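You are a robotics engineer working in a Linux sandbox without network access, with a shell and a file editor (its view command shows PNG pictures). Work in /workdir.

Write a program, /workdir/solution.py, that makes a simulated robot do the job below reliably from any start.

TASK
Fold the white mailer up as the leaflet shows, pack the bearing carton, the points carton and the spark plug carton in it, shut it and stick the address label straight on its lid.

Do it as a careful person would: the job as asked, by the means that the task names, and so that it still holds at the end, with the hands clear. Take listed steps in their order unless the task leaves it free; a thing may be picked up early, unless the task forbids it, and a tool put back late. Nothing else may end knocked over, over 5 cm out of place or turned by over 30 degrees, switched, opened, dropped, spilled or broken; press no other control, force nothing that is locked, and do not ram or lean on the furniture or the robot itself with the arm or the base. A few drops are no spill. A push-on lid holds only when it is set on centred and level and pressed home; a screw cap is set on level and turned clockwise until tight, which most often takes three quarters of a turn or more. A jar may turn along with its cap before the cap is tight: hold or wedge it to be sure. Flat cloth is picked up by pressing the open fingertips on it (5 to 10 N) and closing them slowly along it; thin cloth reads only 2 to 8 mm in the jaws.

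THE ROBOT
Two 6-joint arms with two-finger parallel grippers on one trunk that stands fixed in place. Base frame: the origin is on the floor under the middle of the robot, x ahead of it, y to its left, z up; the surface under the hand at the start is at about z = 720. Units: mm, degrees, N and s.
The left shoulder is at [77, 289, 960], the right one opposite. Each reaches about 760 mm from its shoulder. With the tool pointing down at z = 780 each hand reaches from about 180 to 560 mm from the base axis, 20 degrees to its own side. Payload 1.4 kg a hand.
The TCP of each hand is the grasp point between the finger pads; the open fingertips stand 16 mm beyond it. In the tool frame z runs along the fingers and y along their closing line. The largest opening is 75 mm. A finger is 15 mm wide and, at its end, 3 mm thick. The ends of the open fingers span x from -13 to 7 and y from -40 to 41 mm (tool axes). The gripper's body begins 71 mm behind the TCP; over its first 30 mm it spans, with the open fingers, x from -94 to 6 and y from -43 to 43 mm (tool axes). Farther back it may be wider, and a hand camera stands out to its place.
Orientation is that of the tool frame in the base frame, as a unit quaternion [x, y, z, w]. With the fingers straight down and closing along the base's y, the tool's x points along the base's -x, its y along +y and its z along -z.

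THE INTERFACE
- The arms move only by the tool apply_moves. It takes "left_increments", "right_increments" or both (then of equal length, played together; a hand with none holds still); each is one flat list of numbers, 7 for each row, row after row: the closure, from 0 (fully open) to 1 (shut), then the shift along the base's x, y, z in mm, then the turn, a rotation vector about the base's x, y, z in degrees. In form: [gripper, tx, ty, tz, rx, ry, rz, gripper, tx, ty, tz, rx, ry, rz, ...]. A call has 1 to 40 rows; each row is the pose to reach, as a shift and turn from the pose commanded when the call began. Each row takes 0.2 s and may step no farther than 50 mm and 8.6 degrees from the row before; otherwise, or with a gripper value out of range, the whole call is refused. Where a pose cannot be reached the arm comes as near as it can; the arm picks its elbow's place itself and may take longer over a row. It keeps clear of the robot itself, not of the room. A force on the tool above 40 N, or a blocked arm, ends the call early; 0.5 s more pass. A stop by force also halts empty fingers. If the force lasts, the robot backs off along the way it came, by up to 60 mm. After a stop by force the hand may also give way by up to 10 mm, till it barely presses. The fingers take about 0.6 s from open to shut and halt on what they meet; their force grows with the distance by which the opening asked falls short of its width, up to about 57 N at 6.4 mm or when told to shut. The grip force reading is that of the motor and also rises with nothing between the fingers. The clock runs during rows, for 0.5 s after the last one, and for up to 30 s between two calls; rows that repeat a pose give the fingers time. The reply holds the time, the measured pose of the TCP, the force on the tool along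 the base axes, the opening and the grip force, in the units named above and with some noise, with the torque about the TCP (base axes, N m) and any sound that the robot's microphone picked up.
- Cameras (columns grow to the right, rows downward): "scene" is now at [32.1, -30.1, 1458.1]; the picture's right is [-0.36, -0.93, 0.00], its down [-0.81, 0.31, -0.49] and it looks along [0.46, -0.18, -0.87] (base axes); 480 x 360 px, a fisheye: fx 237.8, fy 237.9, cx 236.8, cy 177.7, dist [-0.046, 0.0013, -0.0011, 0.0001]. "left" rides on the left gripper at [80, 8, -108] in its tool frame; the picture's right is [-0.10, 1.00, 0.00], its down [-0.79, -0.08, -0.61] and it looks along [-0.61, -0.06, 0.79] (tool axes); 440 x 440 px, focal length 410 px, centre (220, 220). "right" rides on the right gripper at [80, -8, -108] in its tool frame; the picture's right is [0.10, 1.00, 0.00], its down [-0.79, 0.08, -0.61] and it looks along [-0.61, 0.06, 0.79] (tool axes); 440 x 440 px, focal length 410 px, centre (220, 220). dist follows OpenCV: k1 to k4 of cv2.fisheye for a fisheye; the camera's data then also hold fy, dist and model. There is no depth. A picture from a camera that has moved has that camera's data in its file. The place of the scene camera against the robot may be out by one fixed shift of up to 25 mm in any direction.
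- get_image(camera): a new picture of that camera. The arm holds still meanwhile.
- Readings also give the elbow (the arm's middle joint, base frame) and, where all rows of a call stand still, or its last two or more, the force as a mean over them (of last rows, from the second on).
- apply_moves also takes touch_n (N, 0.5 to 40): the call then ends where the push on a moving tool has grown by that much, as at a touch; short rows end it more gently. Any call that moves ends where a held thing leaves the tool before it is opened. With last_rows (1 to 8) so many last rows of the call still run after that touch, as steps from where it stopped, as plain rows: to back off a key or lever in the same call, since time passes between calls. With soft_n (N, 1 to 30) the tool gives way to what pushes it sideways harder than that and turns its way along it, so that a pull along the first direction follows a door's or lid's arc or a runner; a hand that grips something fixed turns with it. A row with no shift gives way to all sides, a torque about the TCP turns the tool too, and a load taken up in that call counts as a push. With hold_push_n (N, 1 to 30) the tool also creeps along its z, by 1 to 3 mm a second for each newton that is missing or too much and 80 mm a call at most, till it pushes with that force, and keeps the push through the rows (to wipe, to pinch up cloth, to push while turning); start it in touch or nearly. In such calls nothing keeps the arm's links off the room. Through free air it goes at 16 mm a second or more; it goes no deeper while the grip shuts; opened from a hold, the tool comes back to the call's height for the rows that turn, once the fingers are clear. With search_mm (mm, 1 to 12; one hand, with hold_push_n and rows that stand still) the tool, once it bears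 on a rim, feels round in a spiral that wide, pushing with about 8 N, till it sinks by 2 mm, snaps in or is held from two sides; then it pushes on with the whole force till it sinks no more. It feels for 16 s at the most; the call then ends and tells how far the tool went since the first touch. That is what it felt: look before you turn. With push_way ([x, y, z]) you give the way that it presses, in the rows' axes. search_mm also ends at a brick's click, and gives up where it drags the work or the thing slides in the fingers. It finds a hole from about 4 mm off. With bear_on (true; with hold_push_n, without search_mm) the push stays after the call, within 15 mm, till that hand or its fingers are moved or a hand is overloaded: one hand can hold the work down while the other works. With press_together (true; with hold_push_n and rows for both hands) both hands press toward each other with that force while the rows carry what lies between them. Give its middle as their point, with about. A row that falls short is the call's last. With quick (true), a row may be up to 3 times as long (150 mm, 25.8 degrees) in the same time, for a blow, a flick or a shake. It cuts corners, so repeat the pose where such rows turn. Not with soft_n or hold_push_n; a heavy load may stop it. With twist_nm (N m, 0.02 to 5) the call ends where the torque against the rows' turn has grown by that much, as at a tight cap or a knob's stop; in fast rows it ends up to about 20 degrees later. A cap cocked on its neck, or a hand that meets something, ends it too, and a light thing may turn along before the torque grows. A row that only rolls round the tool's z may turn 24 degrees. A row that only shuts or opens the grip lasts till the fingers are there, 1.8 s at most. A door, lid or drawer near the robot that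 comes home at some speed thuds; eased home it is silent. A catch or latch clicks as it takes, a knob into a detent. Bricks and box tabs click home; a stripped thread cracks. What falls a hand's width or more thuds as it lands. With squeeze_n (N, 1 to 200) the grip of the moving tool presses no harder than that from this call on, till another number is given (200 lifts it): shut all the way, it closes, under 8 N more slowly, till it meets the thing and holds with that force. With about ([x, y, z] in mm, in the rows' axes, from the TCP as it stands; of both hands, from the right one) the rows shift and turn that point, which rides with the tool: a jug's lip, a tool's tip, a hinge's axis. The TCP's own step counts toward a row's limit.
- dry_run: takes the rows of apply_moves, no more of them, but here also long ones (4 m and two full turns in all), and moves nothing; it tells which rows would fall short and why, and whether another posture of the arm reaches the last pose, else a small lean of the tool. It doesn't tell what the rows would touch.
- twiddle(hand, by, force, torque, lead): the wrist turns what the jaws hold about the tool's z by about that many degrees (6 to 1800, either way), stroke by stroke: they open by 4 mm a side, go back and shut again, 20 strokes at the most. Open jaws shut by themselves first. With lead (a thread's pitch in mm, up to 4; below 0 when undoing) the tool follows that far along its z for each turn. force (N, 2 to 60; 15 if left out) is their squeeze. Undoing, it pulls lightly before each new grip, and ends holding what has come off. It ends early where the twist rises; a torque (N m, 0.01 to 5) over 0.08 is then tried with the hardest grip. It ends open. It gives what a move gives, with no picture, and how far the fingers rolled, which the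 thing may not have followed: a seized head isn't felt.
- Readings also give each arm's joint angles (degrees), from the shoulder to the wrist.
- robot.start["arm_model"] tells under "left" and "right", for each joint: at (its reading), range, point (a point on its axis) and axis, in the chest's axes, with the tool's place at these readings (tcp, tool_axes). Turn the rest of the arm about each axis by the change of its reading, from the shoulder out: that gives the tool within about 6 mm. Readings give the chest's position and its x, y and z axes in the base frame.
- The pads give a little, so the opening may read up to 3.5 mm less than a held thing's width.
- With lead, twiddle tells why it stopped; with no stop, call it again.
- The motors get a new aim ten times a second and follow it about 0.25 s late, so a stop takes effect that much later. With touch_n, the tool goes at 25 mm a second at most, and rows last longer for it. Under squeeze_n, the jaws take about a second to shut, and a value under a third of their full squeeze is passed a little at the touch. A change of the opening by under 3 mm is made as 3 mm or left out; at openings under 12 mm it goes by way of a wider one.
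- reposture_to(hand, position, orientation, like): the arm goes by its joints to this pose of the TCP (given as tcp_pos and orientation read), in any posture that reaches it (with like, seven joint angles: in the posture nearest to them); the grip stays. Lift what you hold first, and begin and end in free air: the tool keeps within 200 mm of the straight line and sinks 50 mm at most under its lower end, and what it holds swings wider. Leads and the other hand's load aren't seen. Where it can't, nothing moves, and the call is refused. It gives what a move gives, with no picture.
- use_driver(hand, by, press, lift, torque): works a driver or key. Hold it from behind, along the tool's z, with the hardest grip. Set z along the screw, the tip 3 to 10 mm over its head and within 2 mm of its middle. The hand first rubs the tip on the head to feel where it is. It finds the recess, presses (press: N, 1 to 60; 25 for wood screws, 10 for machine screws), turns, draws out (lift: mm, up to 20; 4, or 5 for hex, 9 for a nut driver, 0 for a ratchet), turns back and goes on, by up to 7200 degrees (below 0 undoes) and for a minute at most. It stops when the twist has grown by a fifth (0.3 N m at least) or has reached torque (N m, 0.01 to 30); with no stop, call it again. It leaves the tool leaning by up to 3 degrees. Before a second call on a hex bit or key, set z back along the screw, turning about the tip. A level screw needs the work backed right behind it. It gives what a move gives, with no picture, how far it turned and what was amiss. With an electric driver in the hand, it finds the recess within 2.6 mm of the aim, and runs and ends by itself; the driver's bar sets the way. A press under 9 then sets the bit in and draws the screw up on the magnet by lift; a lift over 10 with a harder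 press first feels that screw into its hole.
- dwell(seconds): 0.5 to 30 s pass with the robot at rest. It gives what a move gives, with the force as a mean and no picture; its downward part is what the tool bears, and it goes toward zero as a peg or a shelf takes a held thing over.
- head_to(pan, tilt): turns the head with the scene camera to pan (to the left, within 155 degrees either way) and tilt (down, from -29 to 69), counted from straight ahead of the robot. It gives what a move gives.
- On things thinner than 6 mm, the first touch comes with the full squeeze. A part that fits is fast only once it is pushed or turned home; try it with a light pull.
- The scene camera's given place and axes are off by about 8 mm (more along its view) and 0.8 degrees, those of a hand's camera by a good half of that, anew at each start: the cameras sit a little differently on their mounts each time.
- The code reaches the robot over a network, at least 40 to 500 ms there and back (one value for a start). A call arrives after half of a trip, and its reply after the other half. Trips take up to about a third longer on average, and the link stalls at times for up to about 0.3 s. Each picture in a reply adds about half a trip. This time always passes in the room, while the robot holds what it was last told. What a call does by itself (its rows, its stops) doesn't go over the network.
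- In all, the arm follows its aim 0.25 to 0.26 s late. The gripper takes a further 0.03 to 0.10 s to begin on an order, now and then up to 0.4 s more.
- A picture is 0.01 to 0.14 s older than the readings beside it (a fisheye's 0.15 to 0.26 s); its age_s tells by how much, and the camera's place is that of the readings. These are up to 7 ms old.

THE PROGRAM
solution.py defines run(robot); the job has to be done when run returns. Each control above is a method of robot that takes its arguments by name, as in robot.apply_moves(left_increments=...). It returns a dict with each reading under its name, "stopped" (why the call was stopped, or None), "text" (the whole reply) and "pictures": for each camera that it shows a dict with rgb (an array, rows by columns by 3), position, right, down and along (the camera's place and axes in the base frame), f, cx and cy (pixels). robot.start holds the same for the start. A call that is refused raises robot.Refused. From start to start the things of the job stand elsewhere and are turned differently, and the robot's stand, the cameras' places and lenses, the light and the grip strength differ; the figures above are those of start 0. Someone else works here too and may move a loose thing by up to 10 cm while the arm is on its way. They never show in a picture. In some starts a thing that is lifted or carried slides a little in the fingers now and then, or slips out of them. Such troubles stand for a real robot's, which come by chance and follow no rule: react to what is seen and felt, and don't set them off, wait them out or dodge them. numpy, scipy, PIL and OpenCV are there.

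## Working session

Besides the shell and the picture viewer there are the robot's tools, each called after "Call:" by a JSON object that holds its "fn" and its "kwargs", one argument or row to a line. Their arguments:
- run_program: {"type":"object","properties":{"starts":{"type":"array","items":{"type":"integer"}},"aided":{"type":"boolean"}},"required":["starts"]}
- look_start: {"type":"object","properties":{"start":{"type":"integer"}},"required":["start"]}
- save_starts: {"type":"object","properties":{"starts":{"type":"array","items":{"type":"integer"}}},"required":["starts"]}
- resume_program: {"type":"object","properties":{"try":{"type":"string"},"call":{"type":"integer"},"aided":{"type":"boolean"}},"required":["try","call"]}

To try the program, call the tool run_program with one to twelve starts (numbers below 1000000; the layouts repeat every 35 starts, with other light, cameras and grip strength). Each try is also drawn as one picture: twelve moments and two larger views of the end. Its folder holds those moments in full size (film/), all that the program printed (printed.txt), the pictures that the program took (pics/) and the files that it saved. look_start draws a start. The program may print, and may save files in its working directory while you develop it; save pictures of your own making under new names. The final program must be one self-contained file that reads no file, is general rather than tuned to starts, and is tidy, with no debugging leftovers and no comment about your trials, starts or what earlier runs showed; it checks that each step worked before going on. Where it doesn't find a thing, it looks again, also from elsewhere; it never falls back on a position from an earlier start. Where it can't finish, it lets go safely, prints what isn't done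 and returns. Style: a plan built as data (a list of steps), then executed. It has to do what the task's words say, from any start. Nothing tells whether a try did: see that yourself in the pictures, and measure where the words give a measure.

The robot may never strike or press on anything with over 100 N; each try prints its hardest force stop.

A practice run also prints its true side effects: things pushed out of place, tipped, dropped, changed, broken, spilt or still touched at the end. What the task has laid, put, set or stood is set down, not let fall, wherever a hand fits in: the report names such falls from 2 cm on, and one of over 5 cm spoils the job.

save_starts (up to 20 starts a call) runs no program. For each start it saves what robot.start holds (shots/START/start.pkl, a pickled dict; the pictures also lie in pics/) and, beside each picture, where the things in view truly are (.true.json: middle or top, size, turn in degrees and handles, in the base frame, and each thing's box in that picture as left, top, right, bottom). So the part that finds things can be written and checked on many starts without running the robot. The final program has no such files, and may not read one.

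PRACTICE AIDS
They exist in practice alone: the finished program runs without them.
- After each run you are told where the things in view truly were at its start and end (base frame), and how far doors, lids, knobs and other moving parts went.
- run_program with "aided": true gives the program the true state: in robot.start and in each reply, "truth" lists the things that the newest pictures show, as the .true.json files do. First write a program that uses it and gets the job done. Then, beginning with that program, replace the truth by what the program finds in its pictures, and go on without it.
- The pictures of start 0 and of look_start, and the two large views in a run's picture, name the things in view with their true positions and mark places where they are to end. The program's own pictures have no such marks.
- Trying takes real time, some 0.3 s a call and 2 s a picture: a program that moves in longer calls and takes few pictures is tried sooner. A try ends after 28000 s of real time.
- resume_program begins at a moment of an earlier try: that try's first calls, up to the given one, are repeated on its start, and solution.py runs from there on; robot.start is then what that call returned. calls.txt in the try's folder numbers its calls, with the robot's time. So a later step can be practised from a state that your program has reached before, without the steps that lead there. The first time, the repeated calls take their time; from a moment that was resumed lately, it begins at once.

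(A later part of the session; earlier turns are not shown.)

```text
truly, parts that move: white mailer right front ear turns from 90 (shut) to 0 (open) degrees: -0 at the start, -12.9 to 170.1 on the way, 89.6 at the end; white mailer right inner wall turns from 90 (shut) to 0 (open) degrees: 0 at the start, 0 to 110.5 on the way, 98.9 at the end; white mailer right wall top turns from 90 (shut) to 0 (open) degrees: 0 at the start, -0.4 to 98.5 on the way, 80.3 at the end; white mailer right outer wall turns from 90 (shut) to 0 (open) degrees: 0 at the start, -0.1 to 90.7 on the way, 89.6 at the end; white mailer right back ear turns from 90 (shut) to 0 (open) degrees: 0 at the start, -13.6 to 166.2 on the way, 89.6 at the end; white mailer front wall turns from 90 (shut) to 0 (open) degrees: 0 at the start, 0 to 141 on the way, 89.4 at the end; white mailer right lid wing turns from 90 (shut) to 0 (open) degrees: 0 at the start, 0 to 172 on the way, 103.2 at the end; white mailer lid turns from 90 (shut) to 0 (open) degrees: -0 at the start, -13.9 to 91.5 on the way, 91.3 at the end
Trouble as I tried to lift the front wall's edge: the edge slipped from the finger.
Trouble as I tried to pack the spark plug carton: the spark plug carton has been moved.
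The mailer is done

start 26: the program ran to its end; ended at 1879 s after 1134 calls; force stops 0; side effects: none; picture: runs/103_start26/film.png
truly, at the start (base frame, mm): white mailer middle [377.0, -30.0, 721.0], turned -96.0 degrees; bearing carton middle [580.0, 225.0, 729.0], turned 2.0 degrees; white mailer inside top [381.0, -31.0, 723.0], turned -96.0 degrees; points carton middle [427.0, -455.0, 730.0], turned -11.0 degrees; spark plug carton middle [397.0, 281.0, 732.0], turned -27.0 degrees; address label middle [411.0, -348.0, 795.0], turned -74.0 degrees; white mailer right outer wall middle [362.0, -164.0, 721.0], turned to 0.0 degrees (shut 90.0, open 0.0); white mailer right wall top middle [358.0, -197.0, 721.0], turned to 0.0 degrees (shut 90.0, open 0.0); white mailer right inner wall middle [354.0, -230.0, 721.0], turned to 0.0 degrees (shut 90.0, open 0.0); white mailer right front ear middle [272.0, -147.0, 721.0], turned to -0.0 degrees (shut 90.0, open 0.0); white mailer right back ear middle [453.0, -167.0, 721.0], turned to 0.0 degrees (shut 90.0, open 0.0); label feeder middle [448.0, -337.0, 757.0], turned -74.0 degrees; white mailer left front ear middle [301.0, 106.0, 721.0], turned to -0.0 degrees (shut 90.0, open 0.0); white mailer left outer wall middle [392.0, 103.0, 721.0], turned to 0.0 degrees (shut 90.0, open 0.0); white mailer front wall middle [286.0, -20.0, 721.0], turned to 0.0 degrees (shut 90.0, open 0.0); white mailer left wall top middle [396.0, 136.0, 721.0], turned to 0.0 degrees (shut 90.0, open 0.0)
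truly, at the end (base frame, mm): white mailer middle [437.0, 3.0, 721.0], turned -90.0 degrees; bearing carton middle [461.0, 26.0, 732.0], turned 1.0 degrees; white mailer inside top [441.0, 3.0, 723.0], turned -90.0 degrees; points carton middle [427.0, -455.0, 730.0], turned -11.0 degrees; spark plug carton middle [418.0, 346.0, 732.0], turned 0.0 degrees; address label middle [411.0, -348.0, 795.0], turned -74.0 degrees; label feeder middle [448.0, -337.0, 757.0], turned -74.0 degrees
truly, parts that move: white mailer right outer wall turns from 90 (shut) to 0 (open) degrees: 0 at the start, -0.1 to 90.7 on the way, 89.6 at the end; white mailer right wall top turns from 90 (shut) to 0 (open) degrees: 0 at the start, -0.4 to 98.4 on the way, 84.9 at the end; white mailer right inner wall turns from 90 (shut) to 0 (open) degrees: 0 at the start, 0 to 110.2 on the way, 94.4 at the end; white mailer right front ear turns from 90 (shut) to 0 (open) degrees: -0 at the start, -6.7 to 166.2 on the way, 98.9 at the end; white mailer right back ear turns from 90 (shut) to 0 (open) degrees: 0 at the start, -30.8 to 164.6 on the way, 89.5 at the end; white mailer left front ear turns from 90 (shut) to 0 (open) degrees: -0 at the start, -6.7 to 160.3 on the way, 89.6 at the end; white mailer left outer wall turns from 90 (shut) to 0 (open) degrees: 0 at the start, 0 to 90.9 on the way, 89.6 at the end; white mailer front wall turns from 90 (shut) to 0 (open) degrees: 0 at the start, 0 to 138 on the way, 89.9 at the end
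Trouble as I tried to pack the bearing carton: the bearing carton isn't in the fingers.
Trouble as I tried to pack the points carton: the points carton isn't where it was.
Trouble as I tried to pack the points carton: the points carton isn't where it was.
Trouble as I tried to pack the points carton: the points carton isn't where it was.
Trouble as I tried to pack the points carton: the points carton isn't where it was.
Trouble as I tried to pack the points carton: the points carton isn't where it was.
GAVE UP pack the points carton

start 28: the program ran to its end; ended at 968 s after 522 calls; force stops 1, the hardest at 40 N; side effects: none; picture: runs/103_start28/film.png
truly, at the start (base frame, mm): white mailer middle [513.0, 39.0, 721.0], turned 153.0 degrees; bearing carton middle [593.0, 340.0, 729.0], turned 23.0 degrees; white mailer inside top [511.0, 35.0, 723.0], turned 153.0 degrees; points carton middle [327.0, -318.0, 730.0], turned 18.0 degrees; spark plug carton middle [502.0, 377.0, 732.0], turned 145.0 degrees; address label middle [508.0, -360.0, 795.0], turned -90.0 degrees; white mailer right lid wing middle [327.0, -72.0, 721.0], turned to 0.0 degrees (shut 90.0, open 0.0); white mailer right back ear middle [358.0, 16.0, 721.0], turned to 0.0 degrees (shut 90.0, open 0.0); white mailer lid middle [430.0, -123.0, 721.0], turned to -0.0 degrees (shut 90.0, open 0.0); white mailer tuck flap middle [390.0, -201.0, 721.0], turned to -0.0 degrees (shut 90.0, open 0.0); white mailer right inner wall middle [334.0, 131.0, 721.0], turned to 0.0 degrees (shut 90.0, open 0.0); white mailer back wall middle [471.0, -43.0, 721.0], turned to -0.0 degrees (shut 90.0, open 0.0); white mailer right wall top middle [364.0, 115.0, 721.0],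 turned to 0.0 degrees (shut 90.0, open 0.0); white mailer right outer wall middle [394.0, 100.0, 721.0], turned to 0.0 degrees (shut 90.0, open 0.0); white mailer right front ear middle [441.0, 178.0, 721.0], turned to -0.0 degrees (shut 90.0, open 0.0); white mailer left lid wing middle [531.0, -177.0, 721.0], turned to 0.0 degrees (shut 90.0, open 0.0)
truly, at the end (base frame, mm): white mailer middle [401.0, 25.0, 722.0], turned -100.0 degrees; bearing carton middle [593.0, 340.0, 729.0], turned 23.0 degrees; white mailer inside top [405.0, 24.0, 723.0], turned -100.0 degrees; points carton middle [327.0, -318.0, 730.0], turned 18.0 degrees; spark plug carton middle [502.0, 377.0, 732.0], turned 145.0 degrees; address label middle [508.0, -360.0, 795.0], turned -90.0 degrees; label feeder middle [546.0, -360.0, 757.0], turned -90.0 degrees; white mailer left inner wall middle [437.0, 221.0, 732.0], turned to 20.2 degrees (shut 90.0, open 0.0); white mailer right inner wall middle [365.0, -171.0, 732.0], turned to 19.9 degrees (shut 90.0, open 0.0)
truly, parts that move: white mailer right lid wing turns from 90 (shut) to 0 (open) degrees: 0 at the start, 0 to 0.5 on the way, 0.5 at the end; white mailer right back ear turns from 90 (shut) to 0 (open) degrees: 0 at the start, 0 to 0.4 on the way, 0.4 at the end; white mailer lid turns from 90 (shut) to 0 (open) degrees: -0 at the start, -0.8 to 0.4 on the way, -0.1 at the end; white mailer tuck flap turns from 90 (shut) to 0 (open) degrees: -0 at the start, -0 to 0.4 on the way, 0.3 at the end; white mailer right inner wall turns from 90 (shut) to 0 (open) degrees: 0 at the start, 0 to 41.4 on the way, 19.9 at the end; white mailer back wall turns from 90 (shut) to 0 (open) degrees: -0 at the start, -1.1 to 1 on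 the way, 0 at the end; white mailer right wall top turns from 90 (shut) to 0 (open) degrees: 0 at the start, -0.3 to 0.8 on the way, -0.2 at the end; white mailer right outer wall turns from 90 (shut) to 0 (open) degrees: 0 at the start, 0 to 1 on the way, 0.4 at the end
Trouble as I tried to lift the front wall's edge: the edge slipped from the finger.
Trouble as I tried to lift the left wing's edge: a move was cut short: stopped in row 30 (left hand): the arm was blocked (hand on something outside); the commanded pose is now the measured one.
Trouble as I tried to lift the left wing's edge: a move was cut short: stopped in row 30 (left hand): the arm was blocked (hand on something outside); the commanded pose is now the measured one.
Trouble as I tried to lift the left wing's edge: a move was cut short: stopped in row 30 (left hand): the arm was blocked; the commanded pose is now the measured one.
GAVE UP lift the left wing's edge

start 29: the program ran to its end; ended at 1803 s after 988 calls; force stops 0; side effects: none; picture: runs/103_start29/film.png
truly, at the start (base frame, mm): white mailer middle [427.0, -9.0, 721.0], turned -148.0 degrees; bearing carton middle [474.0, 259.0, 729.0], turned 61.0 degrees; white mailer inside top [429.0, -12.0, 723.0], turned -148.0 degrees; points carton middle [348.0, -418.0, 730.0], turned -6.0 degrees; spark plug carton middle [472.0, 389.0, 732.0], turned -166.0 degrees; address label middle [462.0, -402.0, 795.0], turned -63.0 degrees; white mailer front wall middle [378.0, 69.0, 721.0], turned to 0.0 degrees (shut 90.0, open 0.0); white mailer right front ear middle [270.0, 0.0, 721.0], turned to -0.0 degrees (shut 90.0, open 0.0); white mailer right wall top middle [285.0, -98.0, 721.0], turned to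 0.0 degrees (shut 90.0, open 0.0); white mailer right outer wall middle [313.0, -80.0, 721.0], turned to 0.0 degrees (shut 90.0, open 0.0); white mailer right inner wall middle [257.0, -116.0, 721.0], turned to 0.0 degrees (shut 90.0, open 0.0); white mailer right back ear middle [368.0, -153.0, 721.0], turned to 0.0 degrees (shut 90.0, open 0.0); white mailer left front ear middle [486.0, 136.0, 721.0], turned to -0.0 degrees (shut 90.0, open 0.0); white mailer right lid wing middle [428.0, -225.0, 721.0], turned to 0.0 degrees (shut 90.0, open 0.0); white mailer back wall middle [476.0, -86.0, 721.0], turned to -0.0 degrees (shut 90.0, open 0.0); white mailer left outer wall middle [540.0, 63.0, 721.0], turned to 0.0 degrees (shut 90.0, open 0.0)
truly, at the end (base frame, mm): white mailer middle [405.0, 12.0, 721.0], turned -83.0 degrees; bearing carton middle [334.0, 395.0, 729.0], turned 0.0 degrees; white mailer inside top [409.0, 13.0, 723.0], turned -83.0 degrees; points carton middle [348.0, -418.0, 730.0], turned -6.0 degrees; spark plug carton middle [472.0, 389.0, 732.0], turned -166.0 degrees; address label middle [462.0, -402.0, 795.0], turned -63.0 degrees; label feeder middle [496.0, -385.0, 757.0], turned -63.0 degrees; white mailer right inner wall middle [431.0, -186.0, 732.0], turned to 19.9 degrees (shut 90.0, open 0.0); white mailer left inner wall middle [390.0, 122.0, 784.0], turned to 72.1 degrees (shut 90.0, open 0.0); white mailer left lid wing middle [463.0, 135.0, 843.0], turned to -0.5 degrees (shut 90.0, open 0.0); white mailer left outer wall middle [389.0, 133.0, 746.0], turned to 52.3 degrees (shut 90.0, open 0.0)
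truly, parts that move: white mailer front wall turns from 90 (shut) to 0 (open) degrees: 0 at the start, 0 to 136.8 on the way, 81.4 at the end; white mailer right front ear turns from 90 (shut) to 0 (open) degrees: -0 at the start, -4.4 to 0.2 on the way, -1 at the end; white mailer right wall top turns from 90 (shut) to 0 (open) degrees: 0 at the start, -0.3 to 1.1 on the way, -0.3 at the end; white mailer right outer wall turns from 90 (shut) to 0 (open) degrees: 0 at the start, -0.1 to 0.2 on the way, 0.1 at the end; white mailer right inner wall turns from 90 (shut) to 0 (open) degrees: 0 at the start, -0.1 to 41.8 on the way, 19.9 at the end; white mailer right back ear turns from 90 (shut) to 0 (open) degrees: 0 at the start, -26 to 0.1 on the way, -12 at the end; white mailer left front ear turns from 90 (shut) to 0 (open) degrees: -0 at the start, -4.4 to 161.7 on the way, 88.6 at the end; white mailer right lid wing turns from 90 (shut) to 0 (open) degrees: 0 at the start, 0 to 0 on the way, 0 at the end
Trouble as I tried to roll the left wall over: the side wall's tabs don't click.
Trouble as I tried to roll the left wall over: the side wall's tabs don't click.
Trouble as I tried to roll the left wall over: the side wall's tabs don't click.
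GAVE UP roll the left wall over

start 30: the program ran to its end; ended at 1550 s after 941 calls; force stops 0; side effects: none; picture: runs/103_start30/film.png
truly, at the start (base frame, mm): white mailer middle [392.0, -21.0, 721.0], turned -117.0 degrees; bearing carton middle [399.0, 387.0, 729.0], turned 108.0 degrees; white mailer inside top [395.0, -23.0, 723.0], turned -117.0 degrees; points carton middle [357.0, -433.0, 730.0], turned -108.0 degrees; spark plug carton middle [271.0, 161.0, 732.0], turned -115.0 degrees; address label middle [513.0, -354.0, 795.0], turned -115.0 degrees; white mailer right wall top middle [317.0, -171.0, 721.0], turned to 0.0 degrees (shut 90.0, open 0.0); white mailer right inner wall middle [302.0, -201.0, 721.0], turned to 0.0 degrees (shut 90.0, open 0.0); white mailer right outer wall middle [332.0, -141.0, 721.0], turned to 0.0 degrees (shut 90.0, open 0.0); white mailer right front ear middle [254.0, -94.0, 721.0], turned to -0.0 degrees (shut 90.0, open 0.0); white mailer front wall middle [310.0, 20.0, 721.0], turned to 0.0 degrees (shut 90.0, open 0.0); white mailer right back ear middle [416.0, -175.0, 721.0], turned to 0.0 degrees (shut 90.0, open 0.0); white mailer left front ear middle [367.0, 134.0, 721.0], turned to -0.0 degrees (shut 90.0, open 0.0); white mailer left outer wall middle [451.0, 99.0, 721.0], turned to 0.0 degrees (shut 90.0, open 0.0); white mailer back wall middle [474.0, -62.0, 721.0], turned to -0.0 degrees (shut 90.0, open 0.0); white mailer right lid wing middle [505.0, -205.0, 721.0], turned to 0.0 degrees (shut 90.0, open 0.0)
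truly, at the end (base frame, mm): white mailer middle [420.0, 9.0, 721.0], turned -90.0 degrees; bearing carton middle [399.0, 387.0, 729.0], turned 108.0 degrees; white mailer inside top [424.0, 9.0, 723.0], turned -90.0 degrees; points carton middle [357.0, -433.0, 730.0], turned -108.0 degrees; spark plug carton middle [528.0, 339.0, 732.0], turned -180.0 degrees; address label middle [513.0, -354.0, 795.0], turned -115.0 degrees; label feeder middle [548.0, -370.0, 757.0], turned -115.0 degrees; white mailer right inner wall middle [420.0, -191.0, 732.0], turned to 19.8 degrees (shut 90.0, open 0.0); white mailer right front ear middle [355.0, -119.0, 750.0], turned to -1.1 degrees (shut 90.0, open 0.0); white mailer right wall top middle [420.0, -159.0, 722.0], turned to -0.3 degrees (shut 90.0, open 0.0)
truly, parts that move: white mailer right wall top turns from 90 (shut) to 0 (open) degrees: 0 at the start, -0.3 to 1.2 on the way, -0.3 at the end; white mailer right inner wall turns from 90 (shut) to 0 (open) degrees: 0 at the start, -0.1 to 42.1 on the way, 19.8 at the end; white mailer right outer wall turns from 90 (shut) to 0 (open) degrees: 0 at the start, -0.1 to 0.6 on the way, 0.4 at the end; white mailer right front ear turns from 90 (shut) to 0 (open) degrees: -0 at the start, -12.4 to -0 on the way, -1.1 at the end; white mailer front wall turns from 90 (shut) to 0 (open) degrees: 0 at the start, 0 to 140.8 on the way, 83.8 at the end; white mailer right back ear turns from 90 (shut) to 0 (open) degrees: 0 at the start, -23.4 to 0.1 on the way, -10.3 at the end; white mailer left front ear turns from 90 (shut) to 0 (open) degrees: -0 at the start, -12.4 to 162.1 on the way, 89.5 at the end; white mailer left outer wall turns from 90 (shut) to 0 (open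) degrees: 0 at the start, 0 to 91.7 on the way, 89.8 at the end
Trouble as I tried to roll the left wall over: the side wall's tabs don't click.
Trouble as I tried to roll the left wall over: the side wall's tabs don't click.
Trouble as I tried to roll the left wall over: the side wall's tabs don't click.
GAVE UP roll the left wall over

start 31: the program ran to its end; ended at 1604 s after 999 calls; force stops 1, the hardest at 40 N; side effects: none; picture: runs/103_start31/film.png
truly, at the start (base frame, mm): white mailer middle [380.0, -12.0, 721.0], turned -66.0 degrees; bearing carton middle [583.0, 279.0, 729.0], turned 85.0 degrees; white mailer inside top [383.0, -11.0, 723.0], turned -66.0 degrees; spark plug carton middle [424.0, 270.0, 732.0], turned -91.0 degrees; address label middle [446.0, -386.0, 795.0], turned -100.0 degrees; white mailer left outer wall middle [326.0, 111.0, 721.0], turned to 0.0 degrees (shut 90.0, open 0.0); white mailer left wall top middle [313.0, 142.0, 721.0], turned to 0.0 degrees (shut 90.0, open 0.0); white mailer right front ear middle [348.0, -165.0, 721.0], turned to -0.0 degrees (shut 90.0, open 0.0); white mailer front wall middle [296.0, -49.0, 721.0], turned to 0.0 degrees (shut 90.0, open 0.0); white mailer left inner wall middle [299.0, 172.0, 721.0], turned to 0.0 degrees (shut 90.0, open 0.0); white mailer left front ear middle [246.0, 68.0, 721.0], turned to -0.0 degrees (shut 90.0, open 0.0); white mailer left back ear middle [412.0, 141.0, 721.0], turned to 0.0 degrees (shut 90.0, open 0.0); white mailer right outer wall middle [434.0, -135.0, 721.0], turned to 0.0 degrees (shut 90.0, open 0.0); white mailer right wall top middle [447.0, -166.0, 721.0], turned to 0.0 degrees (shut 90.0, open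 0.0); white mailer right inner wall middle [460.0, -197.0, 721.0], turned to 0.0 degrees (shut 90.0, open 0.0); white mailer back wall middle [464.0, 25.0, 721.0], turned to -0.0 degrees (shut 90.0, open 0.0)
truly, at the end (base frame, mm): white mailer middle [401.0, 18.0, 721.0], turned -81.0 degrees; bearing carton middle [533.0, 366.0, 729.0], turned 0.0 degrees; white mailer inside top [405.0, 19.0, 723.0], turned -81.0 degrees; points carton middle [574.0, -242.0, 730.0], turned 54.0 degrees; spark plug carton middle [413.0, 342.0, 732.0], turned 0.0 degrees; address label middle [446.0, -386.0, 795.0], turned -100.0 degrees; label feeder middle [484.0, -392.0, 757.0], turned -100.0 degrees; white mailer left inner wall middle [384.0, 129.0, 785.0], turned to 72.4 degrees (shut 90.0, open 0.0); white mailer right inner wall middle [432.0, -179.0, 731.0], turned to 19.4 degrees (shut 90.0, open 0.0); white mailer left lid wing middle [456.0, 143.0, 843.0], turned to -0.2 degrees (shut 90.0, open 0.0); white mailer left outer wall middle [382.0, 139.0, 746.0], turned to 52.0 degrees (shut 90.0, open 0.0); white mailer right front ear middle [355.0, -118.0, 750.0], turned to -1.1 degrees (shut 90.0, open 0.0)
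truly, parts that move: white mailer left outer wall turns from 90 (shut) to 0 (open) degrees: 0 at the start, -0.1 to 90.9 on the way, 52 at the end; white mailer left wall top turns from 90 (shut) to 0 (open) degrees: 0 at the start, -0.3 to 68.9 on the way, 39.3 at the end; white mailer right front ear turns from 90 (shut) to 0 (open) degrees: -0 at the start, -2.1 to -0 on the way, -1.1 at the end; white mailer front wall turns from 90 (shut) to 0 (open) degrees: 0 at the start, 0 to 135.4 on the way, 80.4 at the end; white mailer left inner wall turns from 90 (shut) to 0 (open) degrees: 0 at the start, 0 to 121.7 on the way, 72.4 at the end; white mailer left front ear turns from 90 (shut) to 0 (open) degrees: -0 at the start, -2.1 to 159.7 on the way, 88.5 at the end; white mailer left back ear turns from 90 (shut) to 0 (open) degrees: 0 at the start, -36.1 to 160.2 on the way, 95.1 at the end; white mailer right outer wall turns from 90 (shut) to 0 (open) degrees: 0 at the start, -0.1 to 0.1 on the way, 0 at the end
Trouble as I tried to roll the left wall over: the side wall's tabs don't click.
Trouble as I tried to roll the left wall over: the side wall's tabs don't click.
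Trouble as I tried to roll the left wall over: the side wall's tabs don't click.
GAVE UP roll the left wall over

start 32: the program ran to its end; ended at 1324 s after 759 calls; force stops 0; side effects: none; picture: runs/103_start32/film.png
truly, at the start (base frame, mm): white mailer middle [398.0, 80.0, 721.0], turned -81.0 degrees; bearing carton middle [468.0, 318.0, 729.0], turned 62.0 degrees; white mailer inside top [402.0, 81.0, 723.0], turned -81.0 degrees; points carton middle [440.0, -279.0, 730.0], turned -17.0 degrees; spark plug carton middle [566.0, 379.0, 732.0], turned -151.0 degrees; address label middle [620.0, -198.0, 795.0], turned -95.0 degrees; white mailer left outer wall middle [377.0, 213.0, 721.0], turned to 0.0 degrees (shut 90.0, open 0.0); white mailer left front ear middle [289.0, 192.0, 721.0], turned to -0.0 degrees (shut 90.0, open 0.0); white mailer left wall top middle [372.0, 246.0, 721.0], turned to 0.0 degrees (shut 90.0, open 0.0); white mailer left inner wall middle [367.0, 279.0, 721.0], turned to 0.0 degrees (shut 90.0, open 0.0); white mailer left back ear middle [468.0, 220.0, 721.0], turned to 0.0 degrees (shut 90.0, open 0.0); white mailer front wall middle [307.0, 66.0, 721.0], turned to 0.0 degrees (shut 90.0, open 0.0); white mailer back wall middle [489.0, 95.0, 721.0], turned to -0.0 degrees (shut 90.0, open 0.0); white mailer right front ear middle [328.0, -59.0, 721.0], turned to -0.0 degrees (shut 90.0, open 0.0); white mailer left lid wing middle [561.0, 222.0, 721.0], turned to 0.0 degrees (shut 90.0, open 0.0); white mailer right outer wall middle [419.0, -52.0, 721.0], turned to 0.0 degrees (shut 90.0, open 0.0)
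truly, at the end (base frame, mm): white mailer middle [419.0, 10.0, 721.0], turned -89.0 degrees; bearing carton middle [420.0, 400.0, 729.0], turned 20.0 degrees; white mailer inside top [423.0, 10.0, 723.0], turned -89.0 degrees; points carton middle [421.0, -362.0, 730.0], turned -90.0 degrees; spark plug carton middle [566.0, 379.0, 732.0], turned -151.0 degrees; address label middle [620.0, -198.0, 795.0], turned -95.0 degrees; white mailer left inner wall middle [416.0, 209.0, 732.0], turned to 19.8 degrees (shut 90.0, open 0.0); white mailer right inner wall middle [421.0, -190.0, 732.0], turned to 19.8 degrees (shut 90.0, open 0.0); white mailer left wall top middle [417.0, 178.0, 722.0], turned to -0.3 degrees (shut 90.0, open 0.0); white mailer right front ear middle [350.0, -118.0, 750.0], turned to -13.2 degrees (shut 90.0, open 0.0)
truly, parts that move: white mailer left outer wall turns from 90 (shut) to 0 (open) degrees: 0 at the start, 0 to 1.6 on the way, 0 at the end; white mailer left front ear turns from 90 (shut) to 0 (open) degrees: -0 at the start, -27.9 to 162.1 on the way, 97.1 at the end; white mailer left wall top turns from 90 (shut) to 0 (open) degrees: 0 at the start, -0.3 to 0.4 on the way, -0.3 at the end; white mailer left inner wall turns from 90 (shut) to 0 (open) degrees: 0 at the start, 0 to 41.6 on the way, 19.8 at the end; white mailer left back ear turns from 90 (shut) to 0 (open) degrees: 0 at the start, -27.8 to 161.5 on the way, 95.9 at the end; white mailer front wall turns from 90 (shut) to 0 (open) degrees: 0 at the start, 0 to 147 on the way, 85.5 at the end; white mailer back wall turns from 90 (shut) to 0 (open) degrees: -0 at the start, -0.9 to 147.8 on the way, 76.9 at the end; white mailer right front ear turns from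 90 (shut) to 0 (open) degrees: -0 at the start, -27.9 to -0 on the way, -13.2 at the end
Trouble as I tried to fold the left ears in: a pose is out of reach: row 1 (row 1: the arm would meet the other arm; short by 19.0 mm and 5.0 degrees).
Trouble as I tried to fold the left ears in: a pose is out of reach: row 1 (row 1: the arm would meet the other arm; short by 20.0 mm and 5.0 degrees).
Trouble as I tried to fold the left ears in: a pose is out of reach: row 1 (row 1: the arm would meet the other arm; short by 18.0 mm and 5.0 degrees).
GAVE UP fold the left ears in

start 33: the program ran to its end; ended at 3059 s after 1724 calls; force stops 0; side effects: none; picture: runs/103_start33/film.png
truly, at the start (base frame, mm): white mailer middle [416.0, 17.0, 721.0], turned -1.0 degrees; bearing carton middle [358.0, 518.0, 729.0], turned 149.0 degrees; white mailer inside top [416.0, 21.0, 723.0], turned -1.0 degrees; points carton middle [255.0, -196.0, 730.0], turned -106.0 degrees; spark plug carton middle [433.0, 393.0, 732.0], turned -76.0 degrees; address label middle [568.0, -190.0, 795.0], turned -60.0 degrees; white mailer left front ear middle [287.0, -71.0, 721.0], turned to -0.0 degrees (shut 90.0, open 0.0); white mailer left lid wing middle [305.0, 203.0, 721.0], turned to 0.0 degrees (shut 90.0, open 0.0); white mailer front wall middle [414.0, -75.0, 721.0], turned to 0.0 degrees (shut 90.0, open 0.0); white mailer left outer wall middle [282.0, 20.0, 721.0], turned to -0.0 degrees (shut 90.0, open 0.0); white mailer tuck flap middle [421.0, 286.0, 721.0], turned to -0.0 degrees (shut 90.0, open 0.0); white mailer left wall top middle [248.0, 20.0, 721.0], turned to 0.0 degrees (shut 90.0, open 0.0); white mailer lid middle [419.0, 199.0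, 721.0], turned to -0.0 degrees (shut 90.0, open 0.0); white mailer left back ear middle [290.0, 110.0, 721.0], turned to 0.0 degrees (shut 90.0, open 0.0); white mailer left inner wall middle [215.0, 21.0, 721.0], turned to 0.0 degrees (shut 90.0, open 0.0); white mailer back wall middle [417.0, 109.0, 721.0], turned to -0.0 degrees (shut 90.0, open 0.0)
truly, at the end (base frame, mm): address label middle [445.0, 63.0, 782.0], turned -85.0 degrees; white mailer left wall top middle [427.0, 180.0, 783.0], turned to 76.3 degrees (shut 90.0, open 0.0); large blue-hubbed gear middle [430.0, -840.0, 729.0], turned -44.0 degrees
truly, parts that move: white mailer left front ear turns from 90 (shut) to 0 (open) degrees: -0 at the start, -5 to 159.6 on the way, 89.6 at the end; white mailer left lid wing turns from 90 (shut) to 0 (open) degrees: 0 at the start, -13 to 172 on the way, 103.2 at the end; white mailer front wall turns from 90 (shut) to 0 (open) degrees: 0 at the start, 0 to 137.2 on the way, 89.4 at the end; white mailer left outer wall turns from 90 (shut) to 0 (open) degrees: -0 at the start, -0.1 to 90.9 on the way, 89.7 at the end; white mailer tuck flap turns from 90 (shut) to 0 (open) degrees: -0 at the start, -0 to 115.4 on the way, 88.2 at the end; white mailer left wall top turns from 90 (shut) to 0 (open) degrees: 0 at the start, -0.2 to 80 on the way, 76.3 at the end; white mailer lid turns from 90 (shut) to 0 (open) degrees: -0 at the start, -12 to 91.4 on the way, 91.4 at the end; white mailer left back ear turns from 90 (shut) to 0 (open) degrees: 0 at the start, -27.4 to 164.4 on the way, 89.6 at the end
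Trouble as I tried to lift the front wall's edge: the edge slipped from the finger.
The mailer is done

start 34: the program ran to its end; ended at 2302 s after 1330 calls; force stops 0; side effects: none; picture: runs/103_start34/film.png
truly, at the start (base frame, mm): white mailer middle [459.0, -95.0, 721.0], turned -2.0 degrees; bearing carton middle [451.0, 394.0, 729.0], turned -117.0 degrees; white mailer inside top [459.0, -91.0, 723.0], turned -2.0 degrees; points carton middle [275.0, -342.0, 730.0], turned -4.0 degrees; spark plug carton middle [280.0, 291.0, 732.0], turned -53.0 degrees; white mailer left lid wing middle [350.0, 92.0, 721.0], turned to 0.0 degrees (shut 90.0, open 0.0); white mailer tuck flap middle [466.0, 174.0, 721.0], turned to -0.0 degrees (shut 90.0, open 0.0); white mailer lid middle [464.0, 87.0, 721.0], turned to -0.0 degrees (shut 90.0, open 0.0); white mailer left back ear middle [334.0, -1.0, 721.0], turned to 0.0 degrees (shut 90.0, open 0.0); white mailer back wall middle [462.0, -3.0, 721.0], turned to -0.0 degrees (shut 90.0, open 0.0); white mailer left front ear middle [329.0, -182.0, 721.0], turned to -0.0 degrees (shut 90.0, open 0.0); white mailer left wall top middle [291.0, -90.0, 721.0], turned to 0.0 degrees (shut 90.0, open 0.0); white mailer left inner wall middle [258.0, -90.0, 721.0], turned to 0.0 degrees (shut 90.0, open 0.0); white mailer left outer wall middle [325.0, -91.0, 721.0], turned to 0.0 degrees (shut 90.0, open 0.0); white mailer right lid wing middle [579.0, 85.0, 721.0], turned to 0.0 degrees (shut 90.0, open 0.0); white mailer front wall middle [457.0, -187.0, 721.0], turned to 0.0 degrees (shut 90.0, open 0.0)
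truly, at the end (base frame, mm): white mailer middle [450.0, 5.0, 721.0], turned -90.0 degrees; bearing carton middle [482.0, 25.0, 732.0], turned -180.0 degrees; white mailer inside top [454.0, 5.0, 723.0], turned -90.0 degrees; points carton middle [428.0, 25.0, 733.0], turned 90.0 degrees; spark plug carton middle [380.0, 298.0, 732.0], turned -24.0 degrees; address label middle [550.0, -326.0, 795.0], turned -59.0 degrees; label feeder middle [583.0, -306.0, 757.0], turned -59.0 degrees
truly, parts that move: white mailer left lid wing turns from 90 (shut) to 0 (open) degrees: 0 at the start, -12.6 to 35 on the way, -0.3 at the end; white mailer tuck flap turns from 90 (shut) to 0 (open) degrees: -0 at the start, -0 to 0.1 on the way, 0.1 at the end; white mailer lid turns from 90 (shut) to 0 (open) degrees: -0 at the start, -14.4 to 9.7 on the way, -0.4 at the end; white mailer left back ear turns from 90 (shut) to 0 (open) degrees: 0 at the start, -57.2 to 167.8 on the way, 99.9 at the end; white mailer back wall turns from 90 (shut) to 0 (open) degrees: -0 at the start, -0.9 to 155.7 on the way, 90.5 at the end; white mailer left front ear turns from 90 (shut) to 0 (open) degrees: -0 at the start, -29.6 to 160.5 on the way, 95.8 at the end; white mailer left wall top turns from 90 (shut) to 0 (open) degrees: 0 at the start, -0.3 to 98.7 on the way, 80.9 at the end; white mailer left inner wall turns from 90 (shut) to 0 (open) degrees: 0 at the start, 0 to 110.4 on the way, 98.4 at the end
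Trouble as I tried to lift the left wing's edge: a move was cut short: stopped in row 1 (left hand): the arm was blocked (hand on something outside); the commanded pose is now the measured one.
Trouble as I tried to lift the left wing's edge: a move was cut short: stopped in row 1 (left hand): the arm was blocked (hand on something outside); the commanded pose is now the measured one.
Trouble as I tried to roll the left wall over: the spark plug carton isn't found.
Trouble as I tried to pack the spark plug carton: the spark plug carton isn't in the fingers.
Trouble as I tried to pack the spark plug carton: the spark plug carton isn't where it was.
Trouble as I tried to pack the spark plug carton: the spark plug carton isn't where it was.
Trouble as I tried to pack the spark plug carton: the spark plug carton isn't where it was.
Trouble as I tried to pack the spark plug carton: the spark plug carton isn't where it was.
GAVE UP pack the spark plug carton
```

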